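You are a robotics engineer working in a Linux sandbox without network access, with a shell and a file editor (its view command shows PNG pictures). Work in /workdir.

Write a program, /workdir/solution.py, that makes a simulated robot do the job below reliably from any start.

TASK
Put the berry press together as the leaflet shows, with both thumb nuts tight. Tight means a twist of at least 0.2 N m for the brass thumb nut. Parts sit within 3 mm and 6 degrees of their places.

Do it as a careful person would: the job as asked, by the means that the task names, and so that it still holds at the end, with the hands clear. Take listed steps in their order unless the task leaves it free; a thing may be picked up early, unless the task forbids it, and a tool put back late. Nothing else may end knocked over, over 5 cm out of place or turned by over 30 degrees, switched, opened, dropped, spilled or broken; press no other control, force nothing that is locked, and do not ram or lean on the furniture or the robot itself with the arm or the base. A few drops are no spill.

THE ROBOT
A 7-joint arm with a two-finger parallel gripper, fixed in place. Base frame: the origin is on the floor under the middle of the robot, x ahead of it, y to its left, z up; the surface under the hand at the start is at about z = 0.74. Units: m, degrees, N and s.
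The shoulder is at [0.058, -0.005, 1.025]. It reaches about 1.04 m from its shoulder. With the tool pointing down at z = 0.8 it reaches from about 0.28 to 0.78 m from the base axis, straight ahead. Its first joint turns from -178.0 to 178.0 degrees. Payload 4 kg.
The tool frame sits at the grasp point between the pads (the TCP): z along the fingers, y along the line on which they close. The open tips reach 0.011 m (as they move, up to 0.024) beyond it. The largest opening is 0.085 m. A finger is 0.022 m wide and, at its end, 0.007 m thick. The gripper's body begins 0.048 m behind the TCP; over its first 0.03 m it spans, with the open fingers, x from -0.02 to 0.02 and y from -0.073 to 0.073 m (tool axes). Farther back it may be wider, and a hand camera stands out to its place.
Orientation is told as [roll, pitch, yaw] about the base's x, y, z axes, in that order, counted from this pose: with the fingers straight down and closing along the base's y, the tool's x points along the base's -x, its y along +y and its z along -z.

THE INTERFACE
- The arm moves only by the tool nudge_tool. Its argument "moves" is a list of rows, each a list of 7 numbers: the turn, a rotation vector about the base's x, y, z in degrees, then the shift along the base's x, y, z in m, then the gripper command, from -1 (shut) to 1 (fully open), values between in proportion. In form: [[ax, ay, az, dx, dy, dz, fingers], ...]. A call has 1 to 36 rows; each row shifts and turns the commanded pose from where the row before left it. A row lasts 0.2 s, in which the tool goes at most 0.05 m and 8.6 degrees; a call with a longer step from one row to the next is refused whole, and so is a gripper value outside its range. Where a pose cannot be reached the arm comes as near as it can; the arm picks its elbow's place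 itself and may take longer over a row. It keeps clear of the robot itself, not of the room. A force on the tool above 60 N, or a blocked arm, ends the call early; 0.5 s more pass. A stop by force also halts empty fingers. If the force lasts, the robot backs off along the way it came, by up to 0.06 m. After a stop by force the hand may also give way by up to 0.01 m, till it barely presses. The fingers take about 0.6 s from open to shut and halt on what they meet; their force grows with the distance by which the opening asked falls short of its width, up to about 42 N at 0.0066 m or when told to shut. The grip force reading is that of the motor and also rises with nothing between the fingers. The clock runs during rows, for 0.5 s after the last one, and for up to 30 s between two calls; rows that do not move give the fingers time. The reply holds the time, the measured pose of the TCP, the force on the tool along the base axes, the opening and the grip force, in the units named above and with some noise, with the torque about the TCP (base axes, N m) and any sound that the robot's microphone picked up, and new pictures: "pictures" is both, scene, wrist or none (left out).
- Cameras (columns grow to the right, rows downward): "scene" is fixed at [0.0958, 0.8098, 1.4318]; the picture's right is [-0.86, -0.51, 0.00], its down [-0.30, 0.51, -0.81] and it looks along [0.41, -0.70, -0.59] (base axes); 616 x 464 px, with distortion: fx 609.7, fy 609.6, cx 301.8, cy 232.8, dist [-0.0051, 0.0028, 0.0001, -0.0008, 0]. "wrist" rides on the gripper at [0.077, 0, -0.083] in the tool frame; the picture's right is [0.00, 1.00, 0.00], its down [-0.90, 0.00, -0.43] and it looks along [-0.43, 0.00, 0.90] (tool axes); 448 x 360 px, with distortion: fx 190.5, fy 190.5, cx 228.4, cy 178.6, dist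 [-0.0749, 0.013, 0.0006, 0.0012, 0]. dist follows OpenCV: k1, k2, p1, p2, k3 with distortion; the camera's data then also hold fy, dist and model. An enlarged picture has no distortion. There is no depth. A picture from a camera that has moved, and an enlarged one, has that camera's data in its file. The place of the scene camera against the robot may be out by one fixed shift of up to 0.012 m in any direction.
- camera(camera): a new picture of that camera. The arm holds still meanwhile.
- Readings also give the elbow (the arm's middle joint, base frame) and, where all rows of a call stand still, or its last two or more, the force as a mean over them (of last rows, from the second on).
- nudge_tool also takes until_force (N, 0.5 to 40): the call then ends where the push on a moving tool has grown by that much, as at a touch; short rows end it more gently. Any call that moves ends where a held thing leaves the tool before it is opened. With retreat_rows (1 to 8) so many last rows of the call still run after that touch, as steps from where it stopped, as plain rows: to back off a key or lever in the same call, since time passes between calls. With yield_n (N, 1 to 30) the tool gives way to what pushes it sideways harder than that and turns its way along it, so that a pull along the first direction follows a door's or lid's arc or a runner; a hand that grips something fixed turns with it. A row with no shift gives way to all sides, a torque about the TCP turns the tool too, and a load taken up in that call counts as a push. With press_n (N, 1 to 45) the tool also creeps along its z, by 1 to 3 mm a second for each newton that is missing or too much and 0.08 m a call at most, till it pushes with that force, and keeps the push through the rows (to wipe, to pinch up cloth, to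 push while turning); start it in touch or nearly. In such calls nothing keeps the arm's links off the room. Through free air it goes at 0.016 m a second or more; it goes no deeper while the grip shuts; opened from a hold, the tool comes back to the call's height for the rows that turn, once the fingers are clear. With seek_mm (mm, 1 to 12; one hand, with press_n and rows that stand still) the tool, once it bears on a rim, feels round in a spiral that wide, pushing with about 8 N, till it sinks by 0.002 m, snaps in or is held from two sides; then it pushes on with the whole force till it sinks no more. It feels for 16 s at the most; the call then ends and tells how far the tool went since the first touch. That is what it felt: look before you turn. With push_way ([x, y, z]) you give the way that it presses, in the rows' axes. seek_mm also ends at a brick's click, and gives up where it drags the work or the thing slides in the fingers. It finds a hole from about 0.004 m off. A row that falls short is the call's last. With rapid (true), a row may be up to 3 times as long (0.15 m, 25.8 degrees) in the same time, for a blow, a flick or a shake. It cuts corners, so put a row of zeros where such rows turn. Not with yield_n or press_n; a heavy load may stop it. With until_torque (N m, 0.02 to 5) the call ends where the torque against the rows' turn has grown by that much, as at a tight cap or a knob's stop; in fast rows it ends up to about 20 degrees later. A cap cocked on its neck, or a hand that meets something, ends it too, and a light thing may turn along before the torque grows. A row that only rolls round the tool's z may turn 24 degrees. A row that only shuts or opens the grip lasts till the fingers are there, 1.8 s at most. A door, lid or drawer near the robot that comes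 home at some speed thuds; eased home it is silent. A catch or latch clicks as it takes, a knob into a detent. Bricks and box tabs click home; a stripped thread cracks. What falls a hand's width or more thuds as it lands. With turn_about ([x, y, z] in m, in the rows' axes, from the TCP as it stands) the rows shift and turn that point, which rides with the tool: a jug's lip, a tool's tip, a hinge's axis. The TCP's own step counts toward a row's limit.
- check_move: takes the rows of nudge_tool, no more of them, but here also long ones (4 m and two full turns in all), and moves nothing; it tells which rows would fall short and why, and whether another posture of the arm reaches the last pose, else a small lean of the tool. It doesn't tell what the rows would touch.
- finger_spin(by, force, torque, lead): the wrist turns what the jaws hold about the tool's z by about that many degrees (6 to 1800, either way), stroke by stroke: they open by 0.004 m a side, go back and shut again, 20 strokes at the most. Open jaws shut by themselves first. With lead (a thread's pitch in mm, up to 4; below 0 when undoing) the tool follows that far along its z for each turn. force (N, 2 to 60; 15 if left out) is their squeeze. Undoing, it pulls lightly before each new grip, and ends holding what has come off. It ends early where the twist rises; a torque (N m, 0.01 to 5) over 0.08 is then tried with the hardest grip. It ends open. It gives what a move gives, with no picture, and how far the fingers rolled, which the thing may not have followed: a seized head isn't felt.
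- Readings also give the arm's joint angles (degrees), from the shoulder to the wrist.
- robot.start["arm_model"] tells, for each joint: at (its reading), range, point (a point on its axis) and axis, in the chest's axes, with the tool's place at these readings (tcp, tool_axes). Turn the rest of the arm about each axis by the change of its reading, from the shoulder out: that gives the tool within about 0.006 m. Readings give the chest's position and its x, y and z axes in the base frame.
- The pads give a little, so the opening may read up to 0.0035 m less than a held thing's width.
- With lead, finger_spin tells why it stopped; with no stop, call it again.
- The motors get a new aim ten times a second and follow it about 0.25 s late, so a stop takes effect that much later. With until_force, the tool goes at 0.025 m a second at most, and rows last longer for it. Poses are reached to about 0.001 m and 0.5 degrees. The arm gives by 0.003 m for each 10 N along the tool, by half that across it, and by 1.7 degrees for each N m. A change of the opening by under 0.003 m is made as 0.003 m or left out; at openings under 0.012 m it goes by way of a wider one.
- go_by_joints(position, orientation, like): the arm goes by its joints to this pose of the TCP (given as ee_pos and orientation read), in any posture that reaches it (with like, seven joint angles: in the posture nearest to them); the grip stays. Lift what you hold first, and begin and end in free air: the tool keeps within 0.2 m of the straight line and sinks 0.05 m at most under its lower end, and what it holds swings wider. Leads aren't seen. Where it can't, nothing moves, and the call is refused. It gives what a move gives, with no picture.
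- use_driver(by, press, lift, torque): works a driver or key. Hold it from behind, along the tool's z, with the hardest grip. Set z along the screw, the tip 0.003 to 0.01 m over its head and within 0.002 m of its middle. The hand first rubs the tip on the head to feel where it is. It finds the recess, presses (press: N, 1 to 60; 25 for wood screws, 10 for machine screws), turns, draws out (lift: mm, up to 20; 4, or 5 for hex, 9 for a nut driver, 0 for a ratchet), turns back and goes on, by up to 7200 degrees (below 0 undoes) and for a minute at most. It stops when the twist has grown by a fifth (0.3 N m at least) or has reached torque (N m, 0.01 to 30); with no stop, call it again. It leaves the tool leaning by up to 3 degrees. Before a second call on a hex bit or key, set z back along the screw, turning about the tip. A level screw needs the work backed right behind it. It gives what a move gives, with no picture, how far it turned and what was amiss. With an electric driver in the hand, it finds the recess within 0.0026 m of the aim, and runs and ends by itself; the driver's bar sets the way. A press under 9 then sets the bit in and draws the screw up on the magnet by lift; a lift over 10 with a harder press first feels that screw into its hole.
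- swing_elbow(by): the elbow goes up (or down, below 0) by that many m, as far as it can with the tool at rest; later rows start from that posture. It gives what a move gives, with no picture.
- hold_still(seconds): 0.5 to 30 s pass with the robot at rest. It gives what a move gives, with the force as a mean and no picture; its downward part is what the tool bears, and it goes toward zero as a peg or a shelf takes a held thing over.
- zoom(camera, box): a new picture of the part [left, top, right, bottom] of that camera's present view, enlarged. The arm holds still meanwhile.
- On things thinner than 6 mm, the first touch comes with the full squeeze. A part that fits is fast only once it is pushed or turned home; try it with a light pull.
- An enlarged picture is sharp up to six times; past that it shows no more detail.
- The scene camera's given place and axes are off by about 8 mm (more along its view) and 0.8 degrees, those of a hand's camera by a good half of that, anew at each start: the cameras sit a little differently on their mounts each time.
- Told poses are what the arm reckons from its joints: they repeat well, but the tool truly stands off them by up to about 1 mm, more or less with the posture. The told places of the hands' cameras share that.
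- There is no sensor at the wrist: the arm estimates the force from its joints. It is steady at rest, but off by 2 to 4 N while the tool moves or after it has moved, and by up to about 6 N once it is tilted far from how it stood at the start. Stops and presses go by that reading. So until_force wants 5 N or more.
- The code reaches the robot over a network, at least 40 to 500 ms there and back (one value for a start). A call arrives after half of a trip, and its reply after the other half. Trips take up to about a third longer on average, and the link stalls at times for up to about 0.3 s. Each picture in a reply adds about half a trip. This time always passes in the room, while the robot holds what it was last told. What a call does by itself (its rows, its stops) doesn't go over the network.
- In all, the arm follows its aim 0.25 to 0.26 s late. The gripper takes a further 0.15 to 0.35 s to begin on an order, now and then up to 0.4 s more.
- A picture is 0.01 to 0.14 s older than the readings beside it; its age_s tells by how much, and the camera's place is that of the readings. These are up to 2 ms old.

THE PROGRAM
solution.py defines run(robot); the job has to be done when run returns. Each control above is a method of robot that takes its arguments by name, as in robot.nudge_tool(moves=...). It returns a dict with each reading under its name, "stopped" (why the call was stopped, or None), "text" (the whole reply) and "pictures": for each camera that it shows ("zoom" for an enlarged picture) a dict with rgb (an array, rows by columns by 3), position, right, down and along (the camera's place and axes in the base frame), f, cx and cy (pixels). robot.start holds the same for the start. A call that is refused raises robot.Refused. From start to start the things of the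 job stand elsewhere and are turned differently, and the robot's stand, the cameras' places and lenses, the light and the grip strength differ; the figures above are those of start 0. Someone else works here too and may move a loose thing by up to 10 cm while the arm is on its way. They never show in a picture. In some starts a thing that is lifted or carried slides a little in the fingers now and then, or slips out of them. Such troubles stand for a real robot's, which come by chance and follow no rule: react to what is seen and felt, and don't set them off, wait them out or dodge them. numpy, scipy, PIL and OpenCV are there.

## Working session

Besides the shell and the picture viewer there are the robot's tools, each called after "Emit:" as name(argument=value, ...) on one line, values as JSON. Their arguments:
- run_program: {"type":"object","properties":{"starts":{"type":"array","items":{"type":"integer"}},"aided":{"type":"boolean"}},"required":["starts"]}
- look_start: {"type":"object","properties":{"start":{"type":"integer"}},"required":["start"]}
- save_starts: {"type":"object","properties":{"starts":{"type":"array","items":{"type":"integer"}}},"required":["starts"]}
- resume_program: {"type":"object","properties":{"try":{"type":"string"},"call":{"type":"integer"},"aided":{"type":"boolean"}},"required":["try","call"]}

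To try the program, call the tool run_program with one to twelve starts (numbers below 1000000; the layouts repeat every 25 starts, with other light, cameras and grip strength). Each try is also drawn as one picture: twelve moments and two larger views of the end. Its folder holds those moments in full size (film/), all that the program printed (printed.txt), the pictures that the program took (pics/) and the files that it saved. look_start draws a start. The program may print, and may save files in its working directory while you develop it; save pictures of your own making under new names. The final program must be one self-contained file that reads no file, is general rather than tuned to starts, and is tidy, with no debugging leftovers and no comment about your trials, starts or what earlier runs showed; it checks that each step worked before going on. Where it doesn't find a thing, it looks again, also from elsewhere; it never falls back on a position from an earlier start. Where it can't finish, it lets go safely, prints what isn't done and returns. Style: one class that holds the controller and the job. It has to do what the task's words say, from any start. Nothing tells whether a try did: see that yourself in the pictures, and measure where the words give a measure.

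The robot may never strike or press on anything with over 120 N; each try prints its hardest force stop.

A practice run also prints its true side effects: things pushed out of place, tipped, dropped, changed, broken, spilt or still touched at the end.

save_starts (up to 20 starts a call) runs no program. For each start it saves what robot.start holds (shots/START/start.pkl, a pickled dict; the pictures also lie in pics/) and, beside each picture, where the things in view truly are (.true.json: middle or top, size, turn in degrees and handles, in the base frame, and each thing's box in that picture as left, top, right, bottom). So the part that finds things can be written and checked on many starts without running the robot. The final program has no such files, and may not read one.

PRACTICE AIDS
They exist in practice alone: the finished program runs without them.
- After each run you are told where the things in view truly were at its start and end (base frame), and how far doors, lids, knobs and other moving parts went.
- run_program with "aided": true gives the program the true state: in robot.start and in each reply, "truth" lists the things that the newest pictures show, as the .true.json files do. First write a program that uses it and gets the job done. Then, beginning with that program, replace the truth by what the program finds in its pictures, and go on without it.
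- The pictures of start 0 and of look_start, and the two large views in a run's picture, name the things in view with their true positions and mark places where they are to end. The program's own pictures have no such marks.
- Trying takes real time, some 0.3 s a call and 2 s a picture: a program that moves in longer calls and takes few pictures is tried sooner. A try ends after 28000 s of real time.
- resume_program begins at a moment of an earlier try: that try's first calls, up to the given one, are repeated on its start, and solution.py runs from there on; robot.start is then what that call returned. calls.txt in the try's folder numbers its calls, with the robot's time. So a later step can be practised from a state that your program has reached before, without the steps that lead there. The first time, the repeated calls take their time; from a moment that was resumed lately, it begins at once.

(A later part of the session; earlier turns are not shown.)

```bash
cd /workdir && ls runs/037_start3106/pics | tail -150 | grep png | tr '\n' ' '; cat src/f_survey.py src/g_plan.py
```

```text
317_zoom.png 323_wrist.png 325_wrist.png 328_wrist.png 330_wrist.png 332_wrist.png 334_wrist.png 336_wrist.png 338_wrist.png 340_wrist.png 342_wrist.png 344_wrist.png 345_zoom.png 353_wrist.png 355_wrist.png 357_wrist.png 359_wrist.png 361_wrist.png 363_wrist.png 365_wrist.png 367_wrist.png 369_wrist.png 371_wrist.png 374_wrist.png 375_zoom.png 379_zoom.png 384_zoom.png 386_wrist.png 387_zoom.png 391_zoom.png 393_zoom.png 402_zoom.png 412_zoom.png 415_wrist.png 417_wrist.png 419_wrist.png 421_wrist.png 423_wrist.png 425_wrist.png 427_wrist.png 429_wrist.png 431_wrist.png 433_wrist.png 436_zoom.png 438_zoom.png 440_wrist.png 441_zoom.png 448_wrist.png 450_wrist.png 452_wrist.png 454_wrist.png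 456_wrist.png 458_wrist.png 460_wrist.png 462_wrist.png 464_wrist.png 466_wrist.png 469_zoom.png 471_zoom.png 474_wrist.png 475_zoom.png 482_wrist.png 484_wrist.png 486_wrist.png 488_wrist.png 490_wrist.png 492_wrist.png 494_wrist.png 496_wrist.png 498_wrist.png 500_wrist.png 503_zoom.png 505_zoom.png 508_wrist.png 509_zoom.png 
    # ------------------------------------------------------------ where things are

    def survey(self, offset):
        """Finds everything anew, looking again from other places while something is missing."""
        self.opening = FULL_OPENING
        views = []
        for azimuths in (np.arange(-42, 43, 21), np.arange(-72, 73, 24), np.arange(-60, 61, 24)):
            views += self.overview(self.azimuth + offset + azimuths)
            centre = self.from_polar(self.azimuth, 0.55, self.table)[:3, 3]
            if not self.find_press(views, centre):
                continue
            if self.lens_error is None:
                self.calibrate_camera(views)
            if self.find_things([read_colours(view) for view in views], np.r_[centre[:2], self.table]):
                break
        if self.lens_error is None:
            raise RuntimeError("the pan was not found")
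        if self.table_top is None:
            corners = np.concatenate([apply(thing.frame, thing.body.corners) for thing in self.things])
            self.table_top = cv2.convexHull(corners[:, :2].astype(np.float32))

    def find_press(self, views, centre):
        """Finds the pan with whatever has been fitted to it."""
        before = self.press or make_thing(PAN, shift(*centre))
        frames = candidates(views, PAN, PAN.stances, centre)[:3] + [before.frame]
        frames = [frame if frame[:3, 0] @ before.frame[:3, 0] > 0 else frame @ turn(z=180) for frame in frames]
        best = max((polish(views, Record(kind=PAN, body=before.body, frame=frame), []) for frame in frames),
                   key=lambda found: found.score)
        if best.score < 0.3:
            return False
        self.things = [best] + [thing for thing in self.things if thing is not self.press]
        self.press = best
        return True

    def find_things(self, views, centre):
        """Finds all that is not yet fitted. Returns whether nothing is missing."""
        def missing(kind):
            return sum(other is kind for other in wanted) - sum(thing.kind is kind for thing in self.things)

        account_for(views, make_thing(PAN, self.press.frame))
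        for seat in self.seats:
            if seat.filled:
                account_for(views, make_thing(seat.kind, self.press.frame @ seat.frame))
        self.things = [self.press]
        wanted = [LEAFLET, STAND] + [seat.kind for seat in self.seats if not seat.filled]
        for awkward in (False, False, True):
            if awkward and missing(wanted[2]):
                self.things += self.search_seats(wanted[2])[:missing(wanted[2])]
            for kind in (LEAFLET, STAND, PLUNGER, CROSSBAR, HOOP, STAVE, NUT):
                if missing(kind) and (kind.sites or not awkward):
                    self.things += find(views, kind, missing(kind), self.things, centre, awkward)
        return len(self.things) == len(wanted) + 1

    def view_press(self):
        """Close pictures of the press from two sides."""
        azimuth, radius = self.polar(self.press.frame @ pose(axes=TOOL_DOWN))[:2]
        views = []
        for twist in (-60, 60):
            self.fly(self.drawn_in(self.from_polar(azimuth, radius, self.table + 0.3, twist) @ shift(-0.03)))
            views.append(self.look(apply(self.press.frame, self.press.body.corners)))
        return views

    def search_seats(self, kind):
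        """Things of a kind that sit in or on their seats without having been counted as fitted."""
        views = self.view_press()
        found = []
        for seat in self.seats:
            if seat.kind is kind and not seat.filled:
                frames = [self.press.frame @ seat.frame @ shift(z=part * kind.mouth) for part in (0, 0.5, 1)]
                found.append(max((refit(views, make_thing(kind, frame), self.things, 1.0, scale)
                                  for frame in frames for scale in (0.5, 1.5)), key=lambda seen: seen.score))
        return [seen for seen in sorted(found, key=lambda seen: -seen.score)
                if seen.score > 0.48 and not overlaps(seen, self.things[1:])]

    def check_table(self, apart_from):
        """Makes sure that the things in view are still where they were seen."""
        view = self.look()
        for thing in self.things:
            if thing is not apart_from:
                seen = refit([view], thing, self.things, scale=0.6)
                if seen.shown > 45 and seen.score < 0.22:
                    raise RuntimeError(f"the {thing.kind.name} is no longer where it was")

    def sight_press(self, view, others):
        """Updates the press's place from a picture."""
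        steady, pushed = (fit([view], self.press.body, levelled(self.press.frame, self.table),
                              spread(1.5, 1.5, 0.6, 0.05, 0.05, 0.7) * [scale, scale, 1, 1, 1, scale], others)
                          for scale in (1, 3))
        found = pushed if pushed.score > steady.score + 0.03 else steady
        if found.score < 0.39:
            raise RuntimeError("the pan is no longer where it was")
        self.press.frame = levelled(found.frame, found.frame[2, 3])

    def sight_load(self, view):
        """Updates how the load sits between the pads from a picture."""
        load = self.load
        guesses = [(load.frame, spread(2, 0.4, 1.5, 0.6, 2.5, 0.6)), (load.frame, spread(6, 0.4, 4.5, 0.6, 7.5, 0.6))]
        guesses += [(frame, spread(2, 1, 3, 2.5, 2.5, 1)) for frame in load.unsquared]
        steady, *others = (fit([view], load.body, view.tool @ frame, doubt, self.things, view.tool @ shift(z=0.012))
                           for frame, doubt in guesses)
        found = max([steady] + [other for other in others if other.score > steady.score + 0.01],
                    key=lambda result: result.score)
        if found.score < 0.4:
            raise RuntimeError(f"the {load.kind.name} cannot be made out in the fingers")
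        load.frame, load.unsquared = inverse(view.tool) @ found.frame, []

    def obstacles(self, apart_from=None):
        """Points all over the things on the table."""
        return np.concatenate([np.zeros((0, 3))] + [surface(thing.body, thing.frame)
                                                    for thing in self.things if thing is not apart_from])

    # ------------------------------------------------------------ choosing grips and places

    def twist_cost(self, tools):
        """How unwelcome it is that the last joint is so far from its middle."""
        return (wrap(heading(tools[..., :3, 0]) - heading(tools[..., :3, 3] - self.shoulder)) / 130) ** 2

    def standoff(self, body, hold):
        """The step back along the tool that takes the fingers well off a held thing."""
        local = surface(body, inverse(hold))
        return shift(z=min(local[abs(local[:, 0]) < 0.03, 2].min() - 0.045, -0.05))

    def hand_fits(self, opening, tools, points, margin):
        """Whether the hand keeps off the table and the points in all these poses."""
        return all(lowest(hand(opening), tool) > self.table + min(margin, 2 * MM)
                   and clearance(hand(opening), tool, points, 0.01) > margin for tool in tools)

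    def can_take(self, thing, grip, gap, points):
        """Whether the hand gets to a grip with this gap on either side of the thing."""
        tool = thing.frame @ grip.take
        if (not self.reachable(tool) or lowest(hand(grip.width), tool) < self.table + 2 * MM
                or clearance(hand(grip.width + 3 * MM), grip.hold, surface(thing.body, np.eye(4)), MM) < 0):
            return False
        back = self.standoff(thing.body, grip.hold)
        way = [tool @ shift(z=part * back[2, 3]) for part in (0, 0.3, 0.6, 1)]
        return self.reachable(way[-1]) and self.hand_fits(grip.width + 2 * gap, way, points, 0.65 * gap)

    def can_leave(self, kind, hold, width, goal, points, seating, margin=2 * MM):
        """Whether a thing held so can be lowered to the goal and let go there."""
        tool = goal @ hold
        mouth, clear = (kind.mouth, kind.clear) if seating else (0.0, 0.03)
        back = self.standoff(kind.body, hold)
        if not all(map(self.reachable, (tool, shift(z=mouth + 0.006) @ tool, self.drawn_in(shift(z=clear) @ tool),
                                        self.drawn_in(tool @ back)))):
            return False
        way_out = [tool @ shift(z=part * back[2, 3]) for part in (0, 0.3, 0.6, 1)]
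        way_in = [shift(z=height) @ tool for height in np.linspace(0, clear, 7)[1:]]
        bent = [self.drawn_in(step) @ inverse(hold) for step in way_in if self.overreach(step) > 0]
        return (self.hand_fits(width + 2 * RELEASE_GAP, way_out, points, margin)
                and self.hand_fits(width, map(self.drawn_in, way_in), points, margin)
                and all(clearance(kind.body, frame, points) > 0.75 * margin for frame in bent))

    def best_goal(self, kind, hold, width, goals, points, seating, margin=2 * MM):
        """The first of the goals, which come in order of liking, that suits a thing held so."""
        goals = np.array(goals)
        tools = goals @ hold
        for k in np.argsort(self.twist_cost(tools) + (0 if seating else np.linspace(0, 2, len(goals)))):
            if (180 - lean(tools[k]) < 62 and lowest(hand(width), tools[k]) > self.table + margin
                    and self.can_leave(kind, hold, width, goals[k], points, seating, margin)):
                return goals[k]
        return None

    def plan(self, things, goals, seating):
        """The easiest way to take one of the things to one of the goals, or None."""
        kind = things[0].kind
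        grips = grips_of(kind)
        at_goal = np.degrees(np.arccos(np.clip(-np.array(goals)[:, 2, :3] @ grips.holds[:, :3, 2].T, -1, 1))).min(0)
        suits = grips.firm & (at_goal < kind.steepest) if seating else at_goal < 61
        failures = sum((abs(grips.takes - tried) < [0.3, 0.3, 0.3, 0.012]).all((-2, -1)) for tried in self.grips_tried)
        costs = grips.costs + np.where(suits, lean_cost(at_goal), np.inf)[:, None] + 2 * np.maximum(failures - 1, 0)
        options = []
        for rank, thing in enumerate(things):
            tools = thing.frame @ grips.takes
            total = costs + lean_cost(180 - lean(tools)) + self.twist_cost(tools) + 0.1 * rank
            usable = np.isfinite(total) & (lean(tools) > 118) & (abs(tools[..., 2, 1]) < 0.5)
            options += [(total[k, roll] + extra, rank, k, roll, gap) for k, roll in np.argwhere(usable)
                        for gap, extra in ((0.009, 0), (0.005, 1.5))]
        points = [self.obstacles(thing) for thing in things]
        hopeless = set()
        for _, rank, k, roll, gap in sorted(options):
            grip = Record(take=grips.takes[k, roll], hold=grips.holds[k], width=grips.widths[k])
            if k not in hopeless and self.can_take(things[rank], grip, gap, points[rank]):
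                goal = self.best_goal(kind, grip.hold, grip.width, goals, points[rank], seating)
                if goal is not None:
                    return Record(thing=things[rank], grip=grip, gap=gap, goal=goal)
                hopeless.add(k)
        return None

    def free_places(self, thing, upright):
        """Frames to set a thing down in on free table near it; lying, so that a leaning hand can stand it up."""
        kind, points = thing.kind, self.obstacles(thing)
        points = cKDTree(points[points[:, 2] < self.table + 0.12, :2])
        stances = [stance for stance in kind.stances
                   if lowest(kind.body, stance) < MM and (lean(stance) < 1) == upright]
        spots = np.array([self.from_polar(self.azimuth + azimuth, radius, self.table)[:3, 3]
                          for azimuth in range(-60, 61, 3) for radius in np.arange(0.36, 0.63, 0.03)])
        room = points.query(spots[:, :2])[0] - max([girth(kind.body, stance) for stance in stances], default=0)
        inside = np.array([cv2.pointPolygonTest(self.table_top, spot[:2].tolist(), True) > 0.03 for spot in spots])
        usable = inside & (room > 0.025) & (np.linalg.norm(spots - self.press.frame[:3, 3], axis=1) > 0.2)
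        cost = np.linalg.norm(spots - thing.frame[:3, 3], axis=1) + 8 * np.maximum(0.06 - room, 0)
        frames = [shift(*spot) @ turn(z=yaw) @ stance for spot in spots[usable][np.argsort(cost[usable])[:40:4]]
                  for stance in stances for yaw in range(0, 360, 30)]
        frames = [frame for frame in frames if not any(
            apart(frame, used)[0] < 0.06 and frame[:3, 2] @ used[:3, 2] > 0.6 for used in self.places_used)]
        return [frame for frame in frames if upright or all(
            self.reachable(shift(*frame[:3, 3]) @ turn(z=heading(-frame[:3, 2])) @ turn(y=-pitch) @ turn(z=180)
                           @ pose(axes=TOOL_DOWN)) for pitch in (35, 55))]
```

```bash
cd /workdir && cat rp.py; cat setb.py | head -40; cat mont.py | head -30; python - <<'E'
import cv2, numpy as np
d='runs/037_start3106/pics/'
names=['317_zoom','345_zoom','374_wrist','375_zoom','379_zoom','384_zoom','387_zoom','391_zoom','393_zoom','402_zoom','412_zoom','436_zoom','438_zoom','441_zoom','469_zoom','471_zoom']
ims=[]
for n in names:
    im=cv2.imread(d+n+'.png'); im=cv2.resize(im,(400,330)); cv2.putText(im,n,(5,20),0,0.6,(0,255,0),2); ims.append(im)
cv2.imwrite('/tmp/m.png',np.vstack([np.hstack(ims[i:i+4]) for i in range(0,16,4)]))
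E
```

```text
import json,glob,os,re,pickle,sys
import numpy as np, cv2
exec(open('/tmp/clean.py').read()) if os.path.exists('/tmp/clean.py') else None
def views_of(run):
    calls=[l.split() for l in open(f'{run}/calls.txt')]
    ns=[int(c[0]) for c in calls if c[-1] in('camera','zoom')]
    fs=sorted([f for f in glob.glob(f'{run}/pics/*.png') if not os.path.basename(f).startswith('000')],key=lambda f:int(os.path.basename(f).split('_')[0]))
    return dict(zip(ns,fs))
def load(f,opening,lens=None):
    d=json.load(open(f[:-4]+'.json')); d['rgb']=cv2.imread(f)[...,::-1].copy()
    v=make_view(d); v.opening=opening
    w=make_view({**d})
    return v
def ov(view,items,s=2):
    im=cv2.resize(view.rgb[...,::-1],None,fx=s,fy=s,interpolation=cv2.INTER_CUBIC)
    ts=[Record(body=b,frame=f) for b,f in items]
    for i,t in enumerate(ts):
        for p in outline(view,t.body,t.frame,[o for o in ts if o is not t],3.0).pixels:
            cv2.circle(im,tuple(int(round(v*16)) for v in (p+.5)*s-.5),12,[(0,255,0),(255,255,0)][i%2],-1,cv2.LINE_AA,4)
    return im
def fmt(f): return f"({f[0,3]*1000:.1f},{f[1,3]*1000:.1f},{f[2,3]*1000:.1f} r{np.degrees(rotvec(f[:3,:3])).round(1).tolist()})"
def setup(run,s,pan):
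    st=pickle.load(open(f'shots/{s}/start.pkl','rb'))
    tool=pose(st["ee_pos"],Rotation.from_euler("xyz",st["orientation"],degrees=True).as_matrix()@TOOL_DOWN)
    mount=inverse(tool)@make_view(st['pictures']['wrist']).told
    V=views_of(run); ns=sorted(V)
    def get(n,opening,lens=None):
        v=load(V[n],opening); v.tool=v.told@inverse(mount)
        if lens is not None: v.frame=nudged(v.told,lens)
        return v
    vs=[get(n,85) for n in ns[:15]]
    f=polish(vs[:10],make_thing(PAN,pan),[]).frame
    c=calibrate(vs[10:]+vs[:10],PAN.body,f)
    return get,c
KINDS={k.name:k for k in (PAN,LEAFLET,STAND)+PARTS}
def state(run,n):
    d=pickle.load(open(f'{run}/s{n:04d}.pkl','rb')); v=Record(**d['view'],rgb=cv2.imdecode(d['png'],1)); v.slopes=None
    j=BerryPress.__new__(BerryPress); j.table=d['table']; j.lens_error=d['lens']; j.things=[make_thing(KINDS[k],f) for k,f in d['things']]; j.press=j.things[0]
    j.seats=[Record(kind=k,frame=f,filled=False) for k in PARTS for f in k.seats]
    for s,fl in zip(j.seats,d['filled']):
        s.filled=fl
        if fl:
            parts=[moved(p,s.frame) for p in s.kind.body.parts]
            if s.kind is HOOP or s.kind is PLUNGER: parts=[Record(**{**vars(p),'edges':p.edges[:0]}) for p in parts]
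            j.press.body=shape(j.press.body.parts+parts)
    j.load=d['load'] and Record(kind=KINDS[d['load'][0]],body=KINDS[d['load'][0]].body,frame=d['load'][1],unsquared=[])
    return j,v
from rp import *
from mont import mont
import sys
ims=[]
for a in sys.argv[1:]:
    run,*ks=a.split(':'); run=glob.glob(f'runs/{run}')[0]
    V=views_of(run); ns=sorted(V)
    js=[int(l.split()[0]) for l in open(f'{run}/calls.txt') if 'go_by_joints' in l][1:]
    print(run,js)
    for k in (map(int,ks) if ks else range(len(js))):
        b=[n for n in ns if n<js[k]][-3:]; a_=[n for n in ns if n>js[k]]
        for n in b+[a_[1],a_[3]]:
            im=cv2.resize(cv2.imread(V[n]),(340,273),interpolation=cv2.INTER_AREA); cv2.putText(im,f'{run[-4:]} {n}/{js[k]}',(3,14),0,0.5,(255,0,255),1); ims.append(im)
mont(ims,'/tmp/m.png',5,None)
import sys, cv2, numpy as np
def mont(files,out,cols=2,w=None,label=True):
    ims=[cv2.imread(f) if isinstance(f,str) else f for f in files]
    if w: ims=[cv2.resize(i,(w,int(i.shape[0]*w/i.shape[1])),interpolation=cv2.INTER_AREA if w<i.shape[1] else cv2.INTER_CUBIC) for i in ims]
    H=max(i.shape[0] for i in ims);W=max(i.shape[1] for i in ims)
    rows=(len(ims)+cols-1)//cols
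    M=np.zeros((rows*H,cols*W,3),np.uint8)
    for k,i in enumerate(ims):
        r,c=divmod(k,cols);M[r*H:r*H+i.shape[0],c*W:c*W+i.shape[1]]=i
        if label and isinstance(files[k],str): cv2.putText(M,files[k].split('/')[-1][:-4],(c*W+3,r*H+14),0,0.45,(255,0,255),1)
    cv2.imwrite(out,M)
if __name__=='__main__':
    mont(sys.argv[4:],sys.argv[1],int(sys.argv[2]),int(sys.argv[3]) or None)
```

View /tmp/m.png

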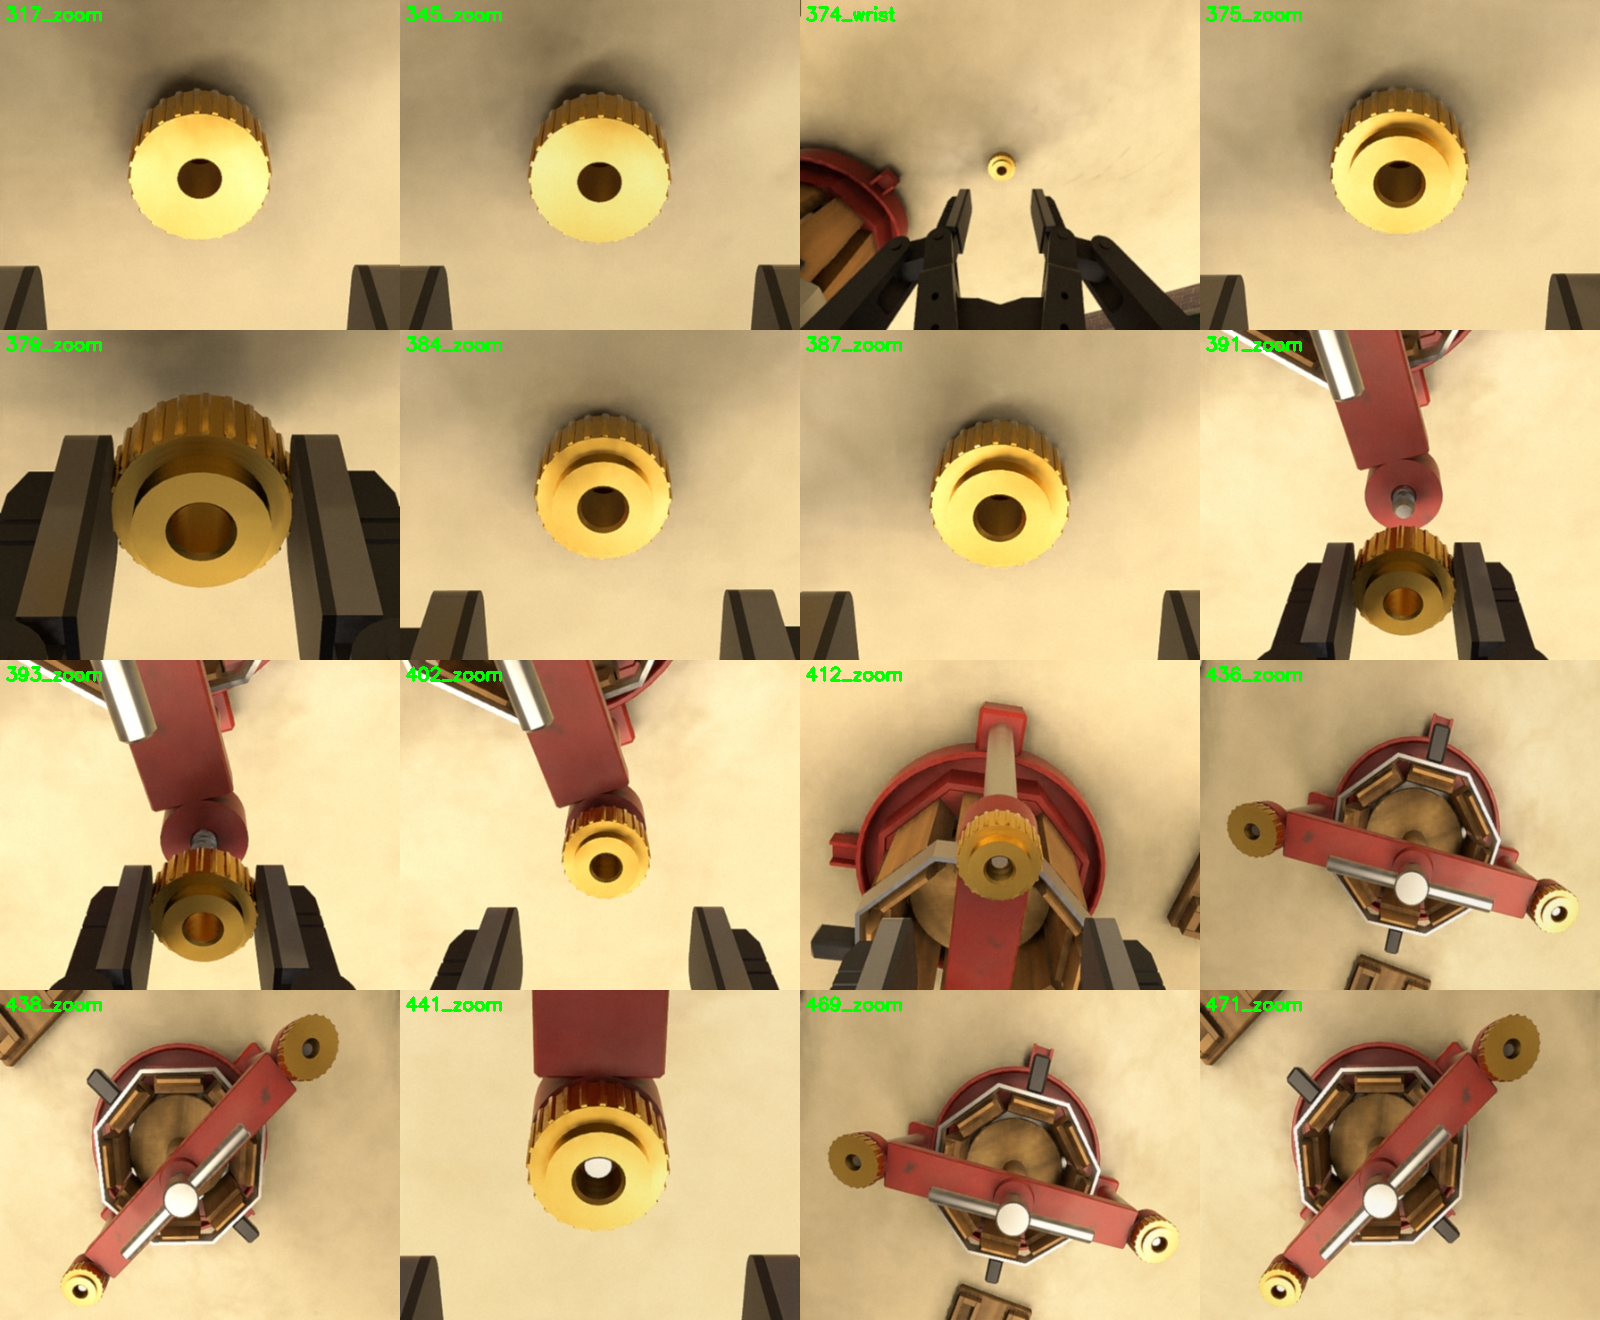

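```bash
cd /workdir && cat src/c_vision.py src/e_arm.py
```

```text
# ---------------------------------------------------------------- pictures

def make_view(picture):
    """A picture with its camera; told is the camera's pose as reported, frame as corrected."""
    u, _, vt = np.linalg.svd(np.array([picture["right"], picture["down"], picture["along"]]).T)
    told = pose(picture["position"], u @ vt)
    return Record(told=told, frame=told, rgb=np.asarray(picture["rgb"]), slopes=None, tool=None,
                  opening=None, focal=np.array([picture["f"], picture.get("fy", picture["f"])]),
                  centre=np.array([picture["cx"], picture["cy"]]),
                  dist=np.array(picture.get("dist", [0.0] * 5), float))


def distort(view, xy):
    k1, k2, p1, p2, k3 = view.dist
    x, y = xy[..., 0], xy[..., 1]
    r2 = np.minimum(x * x + y * y, 4.0)
    gain = 1 + r2 * (k1 + r2 * (k2 + r2 * k3))
    return np.stack([x * gain + 2 * p1 * x * y + p2 * (r2 + 2 * x * x),
                     y * gain + 2 * p2 * x * y + p1 * (r2 + 2 * y * y)], -1)


def project(view, points, frame=None):
    """The points' pixels; frame stands in for the camera's pose."""
    local = apply(inverse(view.frame if frame is None else frame), points)
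    depth = np.maximum(local[..., 2], 0.02 * np.hypot(local[..., 0], local[..., 1]) + 1e-6)
    xy = local[..., :2] / depth[..., None]
    return (distort(view, xy) if view.dist.any() else xy) * view.focal + view.centre


def unproject(view, pixels, height):
    """Where the rays of these pixels meet a level plane."""
    seen = (np.asarray(pixels, float) - view.centre) / view.focal
    xy = seen.copy()
    for _ in range(8):
        xy += seen - distort(view, xy)
    rays = np.concatenate([xy, np.ones_like(xy[..., :1])], -1) @ view.frame[:3, :3].T
    return view.frame[:3, 3] + rays * (height - view.frame[2, 3]) / np.minimum(rays[..., 2:], -1e-6)


def within(view, pixels, border=2.0):
    """Which pixels lie inside the picture."""
    rows, columns = view.rgb.shape[:2]
    return ((pixels[..., 0] > border) & (pixels[..., 0] < columns - 1 - border)
            & (pixels[..., 1] > border) & (pixels[..., 1] < rows - 1 - border))


def sample(image, pixels, outside=0):
    """Bilinear values of an image at an array of pixels of any shape."""
    flat = np.clip(pixels.reshape(-1, 2), -9, 9999).astype(np.float32)
    padded = np.resize(flat, (len(flat) // 512 + 1, 512, 2))
    values = cv2.remap(image, padded, None, cv2.INTER_LINEAR, borderValue=[outside] * 4)
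    return values.reshape(-1, *image.shape[2:])[:len(flat)].reshape(pixels.shape[:-1] + image.shape[2:])


def edge_strength(view, pixels, normals):
    """Relative contrast across a line through each pixel, less that along it."""
    if view.slopes is None:
        image = cv2.GaussianBlur(view.rgb.astype(np.float32), (0, 0), 0.7)
        level = cv2.GaussianBlur(image.mean(2), (0, 0), 6)[..., None] + 40
        view.slopes = [cv2.Scharr(image, -1, dx, 1 - dx) / 32 / level for dx in (1, 0)]
    gx, gy = (sample(slope, pixels) for slope in view.slopes)
    nx, ny = normals[..., :1], normals[..., 1:]
    return np.linalg.norm(gx * nx + gy * ny, axis=-1) - 0.7 * np.linalg.norm(gx * ny - gy * nx, axis=-1)


def outline(view, body, frame, others=(), spacing=4.0):
    """Points along those edges of the body that the view shows, with their normals in the picture."""
    eye = view.frame[:3, 3]
    start, end, left, right = np.moveaxis(body.edges, 1, 0)
    sight = apply(inverse(frame), eye) - (start + end) / 2
    a, b = (unit(sight) * left).sum(1), (unit(sight) * right).sum(1)
    shown = np.flatnonzero((a * b < 0) | ((a > 0) & (b > 0) & body.crease))
    span = project(view, apply(frame, end[shown])) - project(view, apply(frame, start[shown]))
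    length = np.minimum(np.linalg.norm(span, axis=1), 1500)
    total = np.cumsum(length)
    marks = np.arange(spacing / 2, total[-1] if len(total) else 0, spacing)
    k = np.searchsorted(total, marks)
    edge, part = shown[k], 1 - (total[k] - marks) / length[k]
    local = start[edge] + part[:, None] * (end[edge] - start[edge])
    points = apply(frame, local)
    pixels = project(view, points)
    keep = within(view, pixels, 3)
    blockers = [(body, frame, 0.1 * MM)] + [(other.body, other.frame, -0.7 * MM) for other in others]
    if view.tool is not None:
        blockers.append((hand_shape(view.opening, False), view.tool, 0.0))
    for other, at, margin in blockers:
        keep[keep] = ~hidden(eye, points[keep], other, at, margin)
    normals = unit(span[k])[:, ::-1] * [1, -1]
    return Record(view=view, local=local[keep], pixels=pixels[keep], normals=normals[keep])


def find_edges(line, reach):
    """Adds the picture's best edges within reach (pixels) across each outline point."""
    step = 0.5 if reach <= 8 else 1.0
    offsets = np.arange(-reach - step, reach + 1.5 * step, step)
    normals = line.normals[:, None]
    across = line.pixels[:, None] + offsets[:, None] * normals
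    along = 1.2 * normals[..., ::-1] * [1, -1]
    strength = sum(edge_strength(line.view, across + k * along, normals) for k in (-1, 0, 1)) / 3
    before, here, after = strength[:, :-2], strength[:, 1:-1], strength[:, 2:]
    peaks = np.where((here > before) & (here >= after), np.maximum(here - 0.008, 0), 0)
    places = offsets[1:-1] + step * np.clip(
        0.5 * (after - before) / np.maximum(2 * here - before - after, 1e-9), -1, 1)
    best = np.argsort(-peaks, axis=1)[:, :6]
    peaks = np.take_along_axis(peaks, best, 1)
    line.found, line.trust = np.take_along_axis(places, best, 1), peaks / (peaks + 0.03)
    return line


def match(line, offset, width):
    """Weight of each outline point and the edge it is drawn to, once it has moved so far across."""
    liking = line.trust * np.exp(-0.5 * ((line.found - offset[:, None]) / np.reshape(width, (-1, 1))) ** 2)
    total = liking.sum(1)
    return total / (total + 0.25), (liking * line.found).sum(1) / (total + 1e-9)


def across(line, frame, camera=None):
    """How far each outline point moves across the outline when the body takes this frame."""
    return ((project(line.view, apply(frame, line.local), camera) - line.pixels) * line.normals).sum(1)


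def spread(x, y, z, about_x, about_y, about_z):
    """How uncertain a pose is, given in mm and degrees."""
    return np.r_[np.array([x, y, z]) * MM, np.radians([about_x, about_y, about_z])]


def best_guesses(edges, slopes, reach):
    """The few steps, out of many drawn from the prior, that put the outline nearest to edges."""
    steps = np.random.default_rng(0).normal(size=(4000, 6)) * 1.1
    steps[0] = 0
    bins = np.linspace(-1, 1, 61)
    few = slice(None, None, len(slopes) // 300 + 1)
    gaps = edges.found[few, None] / reach[few, None, None] - bins[:, None]
    liking = (edges.trust[few, None] * np.exp(-0.5 * (gaps / 0.07) ** 2)).max(2)
    index = np.round((slopes[few] @ steps.T / reach[few, None] + 1) * 30).astype(int)
    total = np.take_along_axis(liking, np.clip(index, 0, 60), 1).mean(0)
    return steps[np.argsort(0.004 * (steps ** 2).sum(1) - total)[:8]]


def fit(views, body, frame, doubt, others=(), about=None):
    """Moves the body until its outline lies on the pictures' edges.

    doubt is the spread of its pose along and about the axes of about (default: upright, in its
    middle). The result's score is the share of the outline that found an edge.
    """
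    about = shift(*apply(frame, body.middle)) if about is None else about
    held = inverse(about) @ frame
    state, score, lines = np.zeros(6), 0.0, []
    for first in (True, False, False):
        at = nudged(about, state * doubt) @ held
        lines = [line for line in (outline(view, body, at, others) for view in views) if len(line.local)]
        if sum(len(line.local) for line in lines) < 12:
            return Record(frame=at, score=0.0, lines=[])
        slopes, reach, sharp = [], [], []
        for line in lines:
            slope = np.stack([across(line, nudged(about, (state + step) * doubt) @ held) * 100
                              for step in np.eye(6) / 100], 1)
            scale = line.view.focal[0] / np.linalg.norm(line.view.frame[:3, 3] - apply(at, body.middle))
            width = max(0.6, 0.25 * MM * scale)
            wide = np.clip(2.5 * np.linalg.norm(slope, axis=1).max(), 4 * width, 70) if first else 4 * width
            find_edges(line, wide)
            slopes.append(slope)
            reach.append(np.full(len(slope), wide))
            sharp.append(np.full(len(slope), width))
        slopes, reach, sharp = np.concatenate(slopes), np.concatenate(reach), np.concatenate(sharp)
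        edges = Record(found=np.concatenate([line.found for line in lines]),
                       trust=np.concatenate([line.trust for line in lines]))
        results = []
        for step in best_guesses(edges, slopes, reach) if first else [np.zeros(6)]:
            for width in np.geomspace(np.maximum(reach / 9, 1.5 * sharp), sharp, 7):
                weight, target = match(edges, slopes @ step, width)
                pull = slopes.T * weight / width ** 2 / max(4, len(weight) / 40)
                step = np.linalg.solve(pull @ slopes + np.eye(6), pull @ target - state)
            results.append((weight.mean() - 0.004 * (state + step) @ (state + step), weight.mean(), step))
        _, score, step = max(results, key=lambda result: result[0])
        state = state + step
    return Record(frame=nudged(about, state * doubt) @ held, score=score, lines=lines)


def calibrate(views, body, frame):
    """The wrist camera's mounting error and the body's frame, from views of it from many sides."""
    lines = []
    for view in views:
        found = fit([view], body, frame, spread(5, 5, 3, 0.5, 0.5, 2))
        if found.score > 0.4 and len(found.lines[0].local) > 60:
            line = found.lines[0]
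            line.weight, line.target = match(line, across(line, found.frame), 0.7)
            lines.append(line)

    def placed(state):
        return shift(*state[6:9]) @ frame @ turn(z=np.degrees(state[9]))

    def misfit(state):
        wobble = state[10:].reshape(-1, 3)
        errors = [(across(line, shift(*own) @ placed(state), nudged(line.view.told, state[:6])) - line.target)
                  * np.sqrt(line.weight / line.weight.sum() * 100) for line, own in zip(lines, wobble)]
        return np.concatenate(errors + [state[:6] / spread(4, 4, 4, 0.5, 0.5, 0.5), wobble.ravel() / (0.3 * MM),
                                        [(placed(state)[2, 3] - TABLE_HEIGHT) / TABLE_DOUBT]])

    state = least_squares(misfit, np.zeros(10 + 3 * len(lines)), x_scale=1e-3).x
    return Record(lens_error=state[:6], frame=placed(state), count=len(lines), wobble=state[10:].reshape(-1, 3))

class BerryPress:
    """Drives the arm and puts the press together. A step that goes wrong raises RuntimeError."""

    def __init__(self, robot):
        self.robot = robot
        model = robot.start["arm_model"]
        points = np.array(model["point"])
        self.shoulder = np.array(robot.start["chest position"]) + [*points[0, :2], points[1, 2]]
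        self.links = np.linalg.norm(np.diff([points[1], points[3], points[5], model["tcp"]], axis=0), axis=1)
        self.note(robot.start)
        self.aim = self.tool
        self.opening = FULL_OPENING
        self.wrist_camera = make_view(robot.start["pictures"]["wrist"])
        scene = make_view(robot.start["pictures"]["scene"])
        self.azimuth = heading(unproject(scene, scene.centre, TABLE_HEIGHT) - self.shoulder)
        self.lens_error = None
        self.table = TABLE_HEIGHT
        self.table_top = None
        self.press = None
        self.things = []
        self.load = None
        self.places_used, self.grips_tried = [], []
        self.seats = [Record(kind=kind, frame=frame, filled=False) for kind in PARTS for frame in kind.seats]

    # ------------------------------------------------------------ the arm

    def note(self, reply):
        """Keeps the readings of a reply."""
        self.reply = reply
        self.tool = pose(reply["ee_pos"], Rotation.from_euler(
            "xyz", reply["orientation"], degrees=True).as_matrix() @ TOOL_DOWN)
        self.width = reply["grip_width"]
        return reply

    def wrist(self, tool):
        """The wrist's centre as seen from the shoulder."""
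        return tool[:3, 3] - self.links[2] * tool[:3, 2] - self.shoulder

    def overreach(self, tool):
        """By how much a pose lies too far from the shoulder."""
        return np.linalg.norm(self.wrist(tool)) - (self.links[0] + self.links[1] - REACH_RESERVE)

    def posture(self, tool):
        """The joint angles for a tool pose with the elbow up."""
        wrist, (upper, fore, _) = self.wrist(tool), self.links
        span = np.linalg.norm(wrist)
        bend = np.arccos(np.clip((span ** 2 - upper ** 2 - fore ** 2) / (2 * upper * fore), -1, 1))
        slope = np.arccos(wrist[2] / span) - np.arctan2(fore * np.sin(bend), upper + fore * np.cos(bend))
        swing = np.arctan2(wrist[1], wrist[0])
        axes = (rot([0, 0, swing]) @ rot([0, slope + bend, 0])).T @ tool[:3, :3]
        return np.degrees([swing, slope, 0, bend, -np.arctan2(axes[1, 2], axes[0, 2]),
                           np.arccos(np.clip(axes[2, 2], -1, 1)), np.arctan2(axes[2, 1], axes[2, 0])])

    def reachable(self, tool):
        """Whether the arm can take a pose with some room left in each joint."""
        if self.overreach(tool) > 1e-6:
            return False
        joints = self.posture(tool)
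        return joints[3] < 138 and abs(joints[4]) < 100 and 12 < joints[5] < 112 and abs(joints[6]) < 162

    def drawn_in(self, tool):
        """The pose, brought towards the robot as far as it lies out of reach."""
        wrist = self.wrist(tool)
        limit = self.links[0] + self.links[1] - REACH_RESERVE
        excess = np.hypot(*wrist[:2]) - np.sqrt(max(limit ** 2 - wrist[2] ** 2, 0))
        return shift(*(-max(excess, 0) * unit(wrist[:2]))) @ tool

    def polar(self, tool):
        """A pose as azimuth, radius, height, the hand's twist and its lean to the left and inwards."""
        offset = tool[:3, 3] - self.shoulder
        axes = turn(z=-heading(offset))[:3, :3] @ tool[:3, :3]
        tilt = unit(np.cross(-UP, axes[:, 2])) * (180 - lean(tool))
        last_joint = self.posture(tool)[6]
        twist = last_joint + wrap(heading(turn(*-tilt)[:3, :3] @ axes[:, 0]) - last_joint)
        return np.array([heading(offset), np.hypot(*offset[:2]), tool[2, 3], twist, *tilt[:2]])

    def from_polar(self, azimuth, radius, height, twist=0.0, leftward=0.0, inward=0.0):
        """The pose for these; with no twist the camera is on the far side of the hand."""
        return (shift(*self.shoulder[:2], height) @ turn(z=azimuth) @ shift(radius)
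                @ turn(leftward, inward) @ turn(z=180 + twist) @ pose(axes=TOOL_DOWN))

    def move(self, *goals, speed=0.2, still=0, **options):
        """Straight lines through the goals. Returns whether an until_ option or the arm's reach ended it early."""
        fingers = 2 * self.opening / FULL_OPENING - 1
        rows = []
        for goal in goals:
            distance, angle = apart(self.aim, goal)
            count = int(max(1, np.ceil(distance / (0.2 * speed)), np.ceil(angle / 8.4)))
            step = np.r_[np.degrees(rotvec(goal[:3, :3] @ self.aim[:3, :3].T)), goal[:3, 3] - self.aim[:3, 3]]
            rows += [[*(step / count).tolist(), fingers]] * count
            self.aim = goal
        rows += [[0.0] * 6 + [fingers]] * still
        for first in range(0, len(rows), 36):
            reply = self.note(self.robot.nudge_tool(moves=rows[first:first + 36], **options))
            ended = bool(reply["stopped"]) or "out of reach" in reply["text"]
            if ended:
                self.aim = self.tool
            if self.load and self.width < self.load.width / 2:
                name, self.load = self.load.kind.name, None
                raise RuntimeError(f"the {name} slipped out of the fingers")
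            if reply["stopped"] and not options:
                raise RuntimeError(f"the arm was stopped: {reply['stopped']}")
            if ended:
                return True
        return False

    def correct(self, *goals, **options):
        """Moves by what the measured pose lacks, which takes out the arm's steady error."""
        self.aim = self.tool
        return self.move(*goals, **options)

    def jump(self, goal):
        """Goes by the joints, ending with the elbow up."""
        angles = Rotation.from_matrix(goal[:3, :3] @ TOOL_DOWN).as_euler("xyz", degrees=True)
        self.note(self.robot.go_by_joints(position=goal[:3, 3].tolist(), orientation=angles.tolist(),
                                          like=self.posture(goal).tolist()))
        self.aim = self.tool if self.reply["stopped"] else goal

    def grip(self, opening):
        """Sets the fingers; 0 holds with the full force."""
        self.opening = float(np.clip(opening, 0, FULL_OPENING))
        self.move(still=1)

    def fly(self, goal):
        """Goes to the goal, with the wrist less bent on the way if the arm falls short."""
        for most_bend in (110, 103, 96):
            self.move(*self.route(goal, most_bend), speed=0.16 if self.load else 0.24, still=1)
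            distance, angle = apart(self.tool, goal)
            if distance < 0.01 and angle < 5:
                return
        raise RuntimeError("the arm does not get where it should")

    def route(self, goal, most_bend):
        """A way round the base and never under anything: low for a load, high for an empty hand."""
        points = self.obstacles()
        start, end = self.polar(self.aim), self.polar(goal)
        last_joint = self.reply["joint angles"][6]
        start[3] = last_joint + wrap(start[3] - last_joint)
        distance = apart(self.aim, goal)[0]
        stride = 0.027 if self.load else 0.042
        floor = min(start[2], end[2]) if self.load or distance < 0.05 else self.table + 0.22
        if self.load:  # it may swivel in the fingers, so its far end gets more room
            length = np.linalg.norm(apply(self.load.frame, self.load.body.corners), axis=1).max()
            bodies = [(hand(self.width), np.eye(4), 0.015), (self.load.body, self.load.frame, 0.013 + 0.1 * length)]
        else:
            bodies = [(hand(opening), np.eye(4), 0.022) for opening in (self.width, self.opening)]

        def at(way, height):
            for part in np.arange(1, 0, -0.06):
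                tool = self.drawn_in(self.from_polar(*way[:2], height, way[3], *part * way[4:]))
                if self.posture(tool)[5] < most_bend:
                    break
            return tool

        def blocked(tool):
            return any(lowest(body, tool @ frame) < self.table + 0.012
                       or clearance(body, tool @ frame, points, 0.04) < margin for body, frame, margin in bodies)

        def least_height(way):
            levels = np.arange(floor, max(floor, self.table + 0.41) + MM, 0.012)[::-1]
            return next((level + 0.012 for level in levels if blocked(at(way, level))), floor)

        turning = max(abs(end[0] - start[0] + end[3] - start[3]), np.hypot(*(end - start)[4:]))
        ways = np.linspace(start, end, int(max(distance / stride, turning / 7.5)) + 2)
        heights = np.array([least_height(way) for way in ways])
        heights[[0, -1]] = np.maximum(heights[[0, -1]], [start[2], end[2]])
        heights = np.minimum(np.maximum.accumulate(heights), np.maximum.accumulate(heights[::-1])[::-1])
        path = []
        for k in range(len(ways) - 1):
            height = heights[k:k + 2].max()
            if not path or abs(path[-1][2, 3] - height) > MM:
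                corner = at(ways[k], height)
                path += [corner] * (1 + (abs((path or [self.aim])[-1][2, 3] - height) > 0.02))
            path.append(at(ways[k + 1], height))
        return [*path, path[-1], goal]

    # ------------------------------------------------------------ the camera

    def corrected(self, frame):
        """A told pose of the wrist camera with its mounting error taken out."""
        return frame if self.lens_error is None else nudged(frame, self.lens_error)

    def look(self, points=None):
        """A picture of the wrist camera, enlarged to the points if there are any."""
        if points is None:
            picture = self.robot.camera(camera="wrist")["pictures"]["wrist"]
        else:
            size = np.array(self.wrist_camera.rgb.shape[1::-1])
            pixels = np.clip(project(self.wrist_camera, points, self.corrected(self.tool @ LENS)), 0, size)
            half = size / 2 * np.clip(((np.ptp(pixels, axis=0) + 20) / size).max(), 1 / 5, 1)
            middle = np.clip((pixels.min(0) + pixels.max(0)) / 2, half, size - half)
            box = np.round(np.r_[middle - half, middle + half]).astype(int).tolist()
            picture = self.robot.zoom(camera="wrist", box=box)["pictures"]["zoom"]
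        view = make_view(picture)
        view.tool, view.opening, view.frame = self.tool, round(self.width / MM), self.corrected(view.told)
        return view

    def overview(self, azimuths):
        """Pictures from an outer and an inner arc high over the table."""
        views = []
        for radius, height, inward, order in ((0.69, 0.40, -8, 1), (0.41, 0.36, -30, -1)):
            for azimuth in azimuths[::order]:
                goal = self.from_polar(azimuth, radius, self.table + height, inward=inward) @ shift(*-LENS[:3, 3])
                if views:
                    self.move(goal, speed=0.24, still=1)
                else:
                    self.jump(goal)
                views.append(read_colours(self.look()))
        return views

    def calibrate_camera(self, views):
        """Learns how the wrist camera sits on its mount from pictures of the pan from many sides."""
        centre = self.press.frame[:3, 3]
        azimuth = heading(centre - self.shoulder)
        self.move(self.from_polar(azimuth, 0.45, self.table + 0.31, -100))
        close = []
        for twist, leftward, inward, offset in (
                (-140, 0, 0, (20, 50, 210)), (-60, 25, -5, (90, -40, 230)), (0, 0, -25, (-10, 0, 230)),
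                (60, -25, -5, (90, 50, 230)), (140, 0, 0, (50, -50, 210))):
            axes = self.from_polar(azimuth, 0, 0, twist, leftward, inward)[:3, :3]
            self.move(self.drawn_in(pose(centre + 0.038 * UP - axes @ offset * MM, axes)), still=1)
            close.append(self.look(centre + circle(72, 8, 38)))
        found = calibrate(close + views, self.press.body, self.press.frame)
        if found.count < 8 or np.abs(found.wobble).max() > 1.5 * MM:
            raise RuntimeError("the pictures of the pan do not agree")
        self.lens_error, self.press.frame, self.table = found.lens_error, found.frame, found.frame[2, 3]
        for view in views:
            view.frame = self.corrected(view.told)
```

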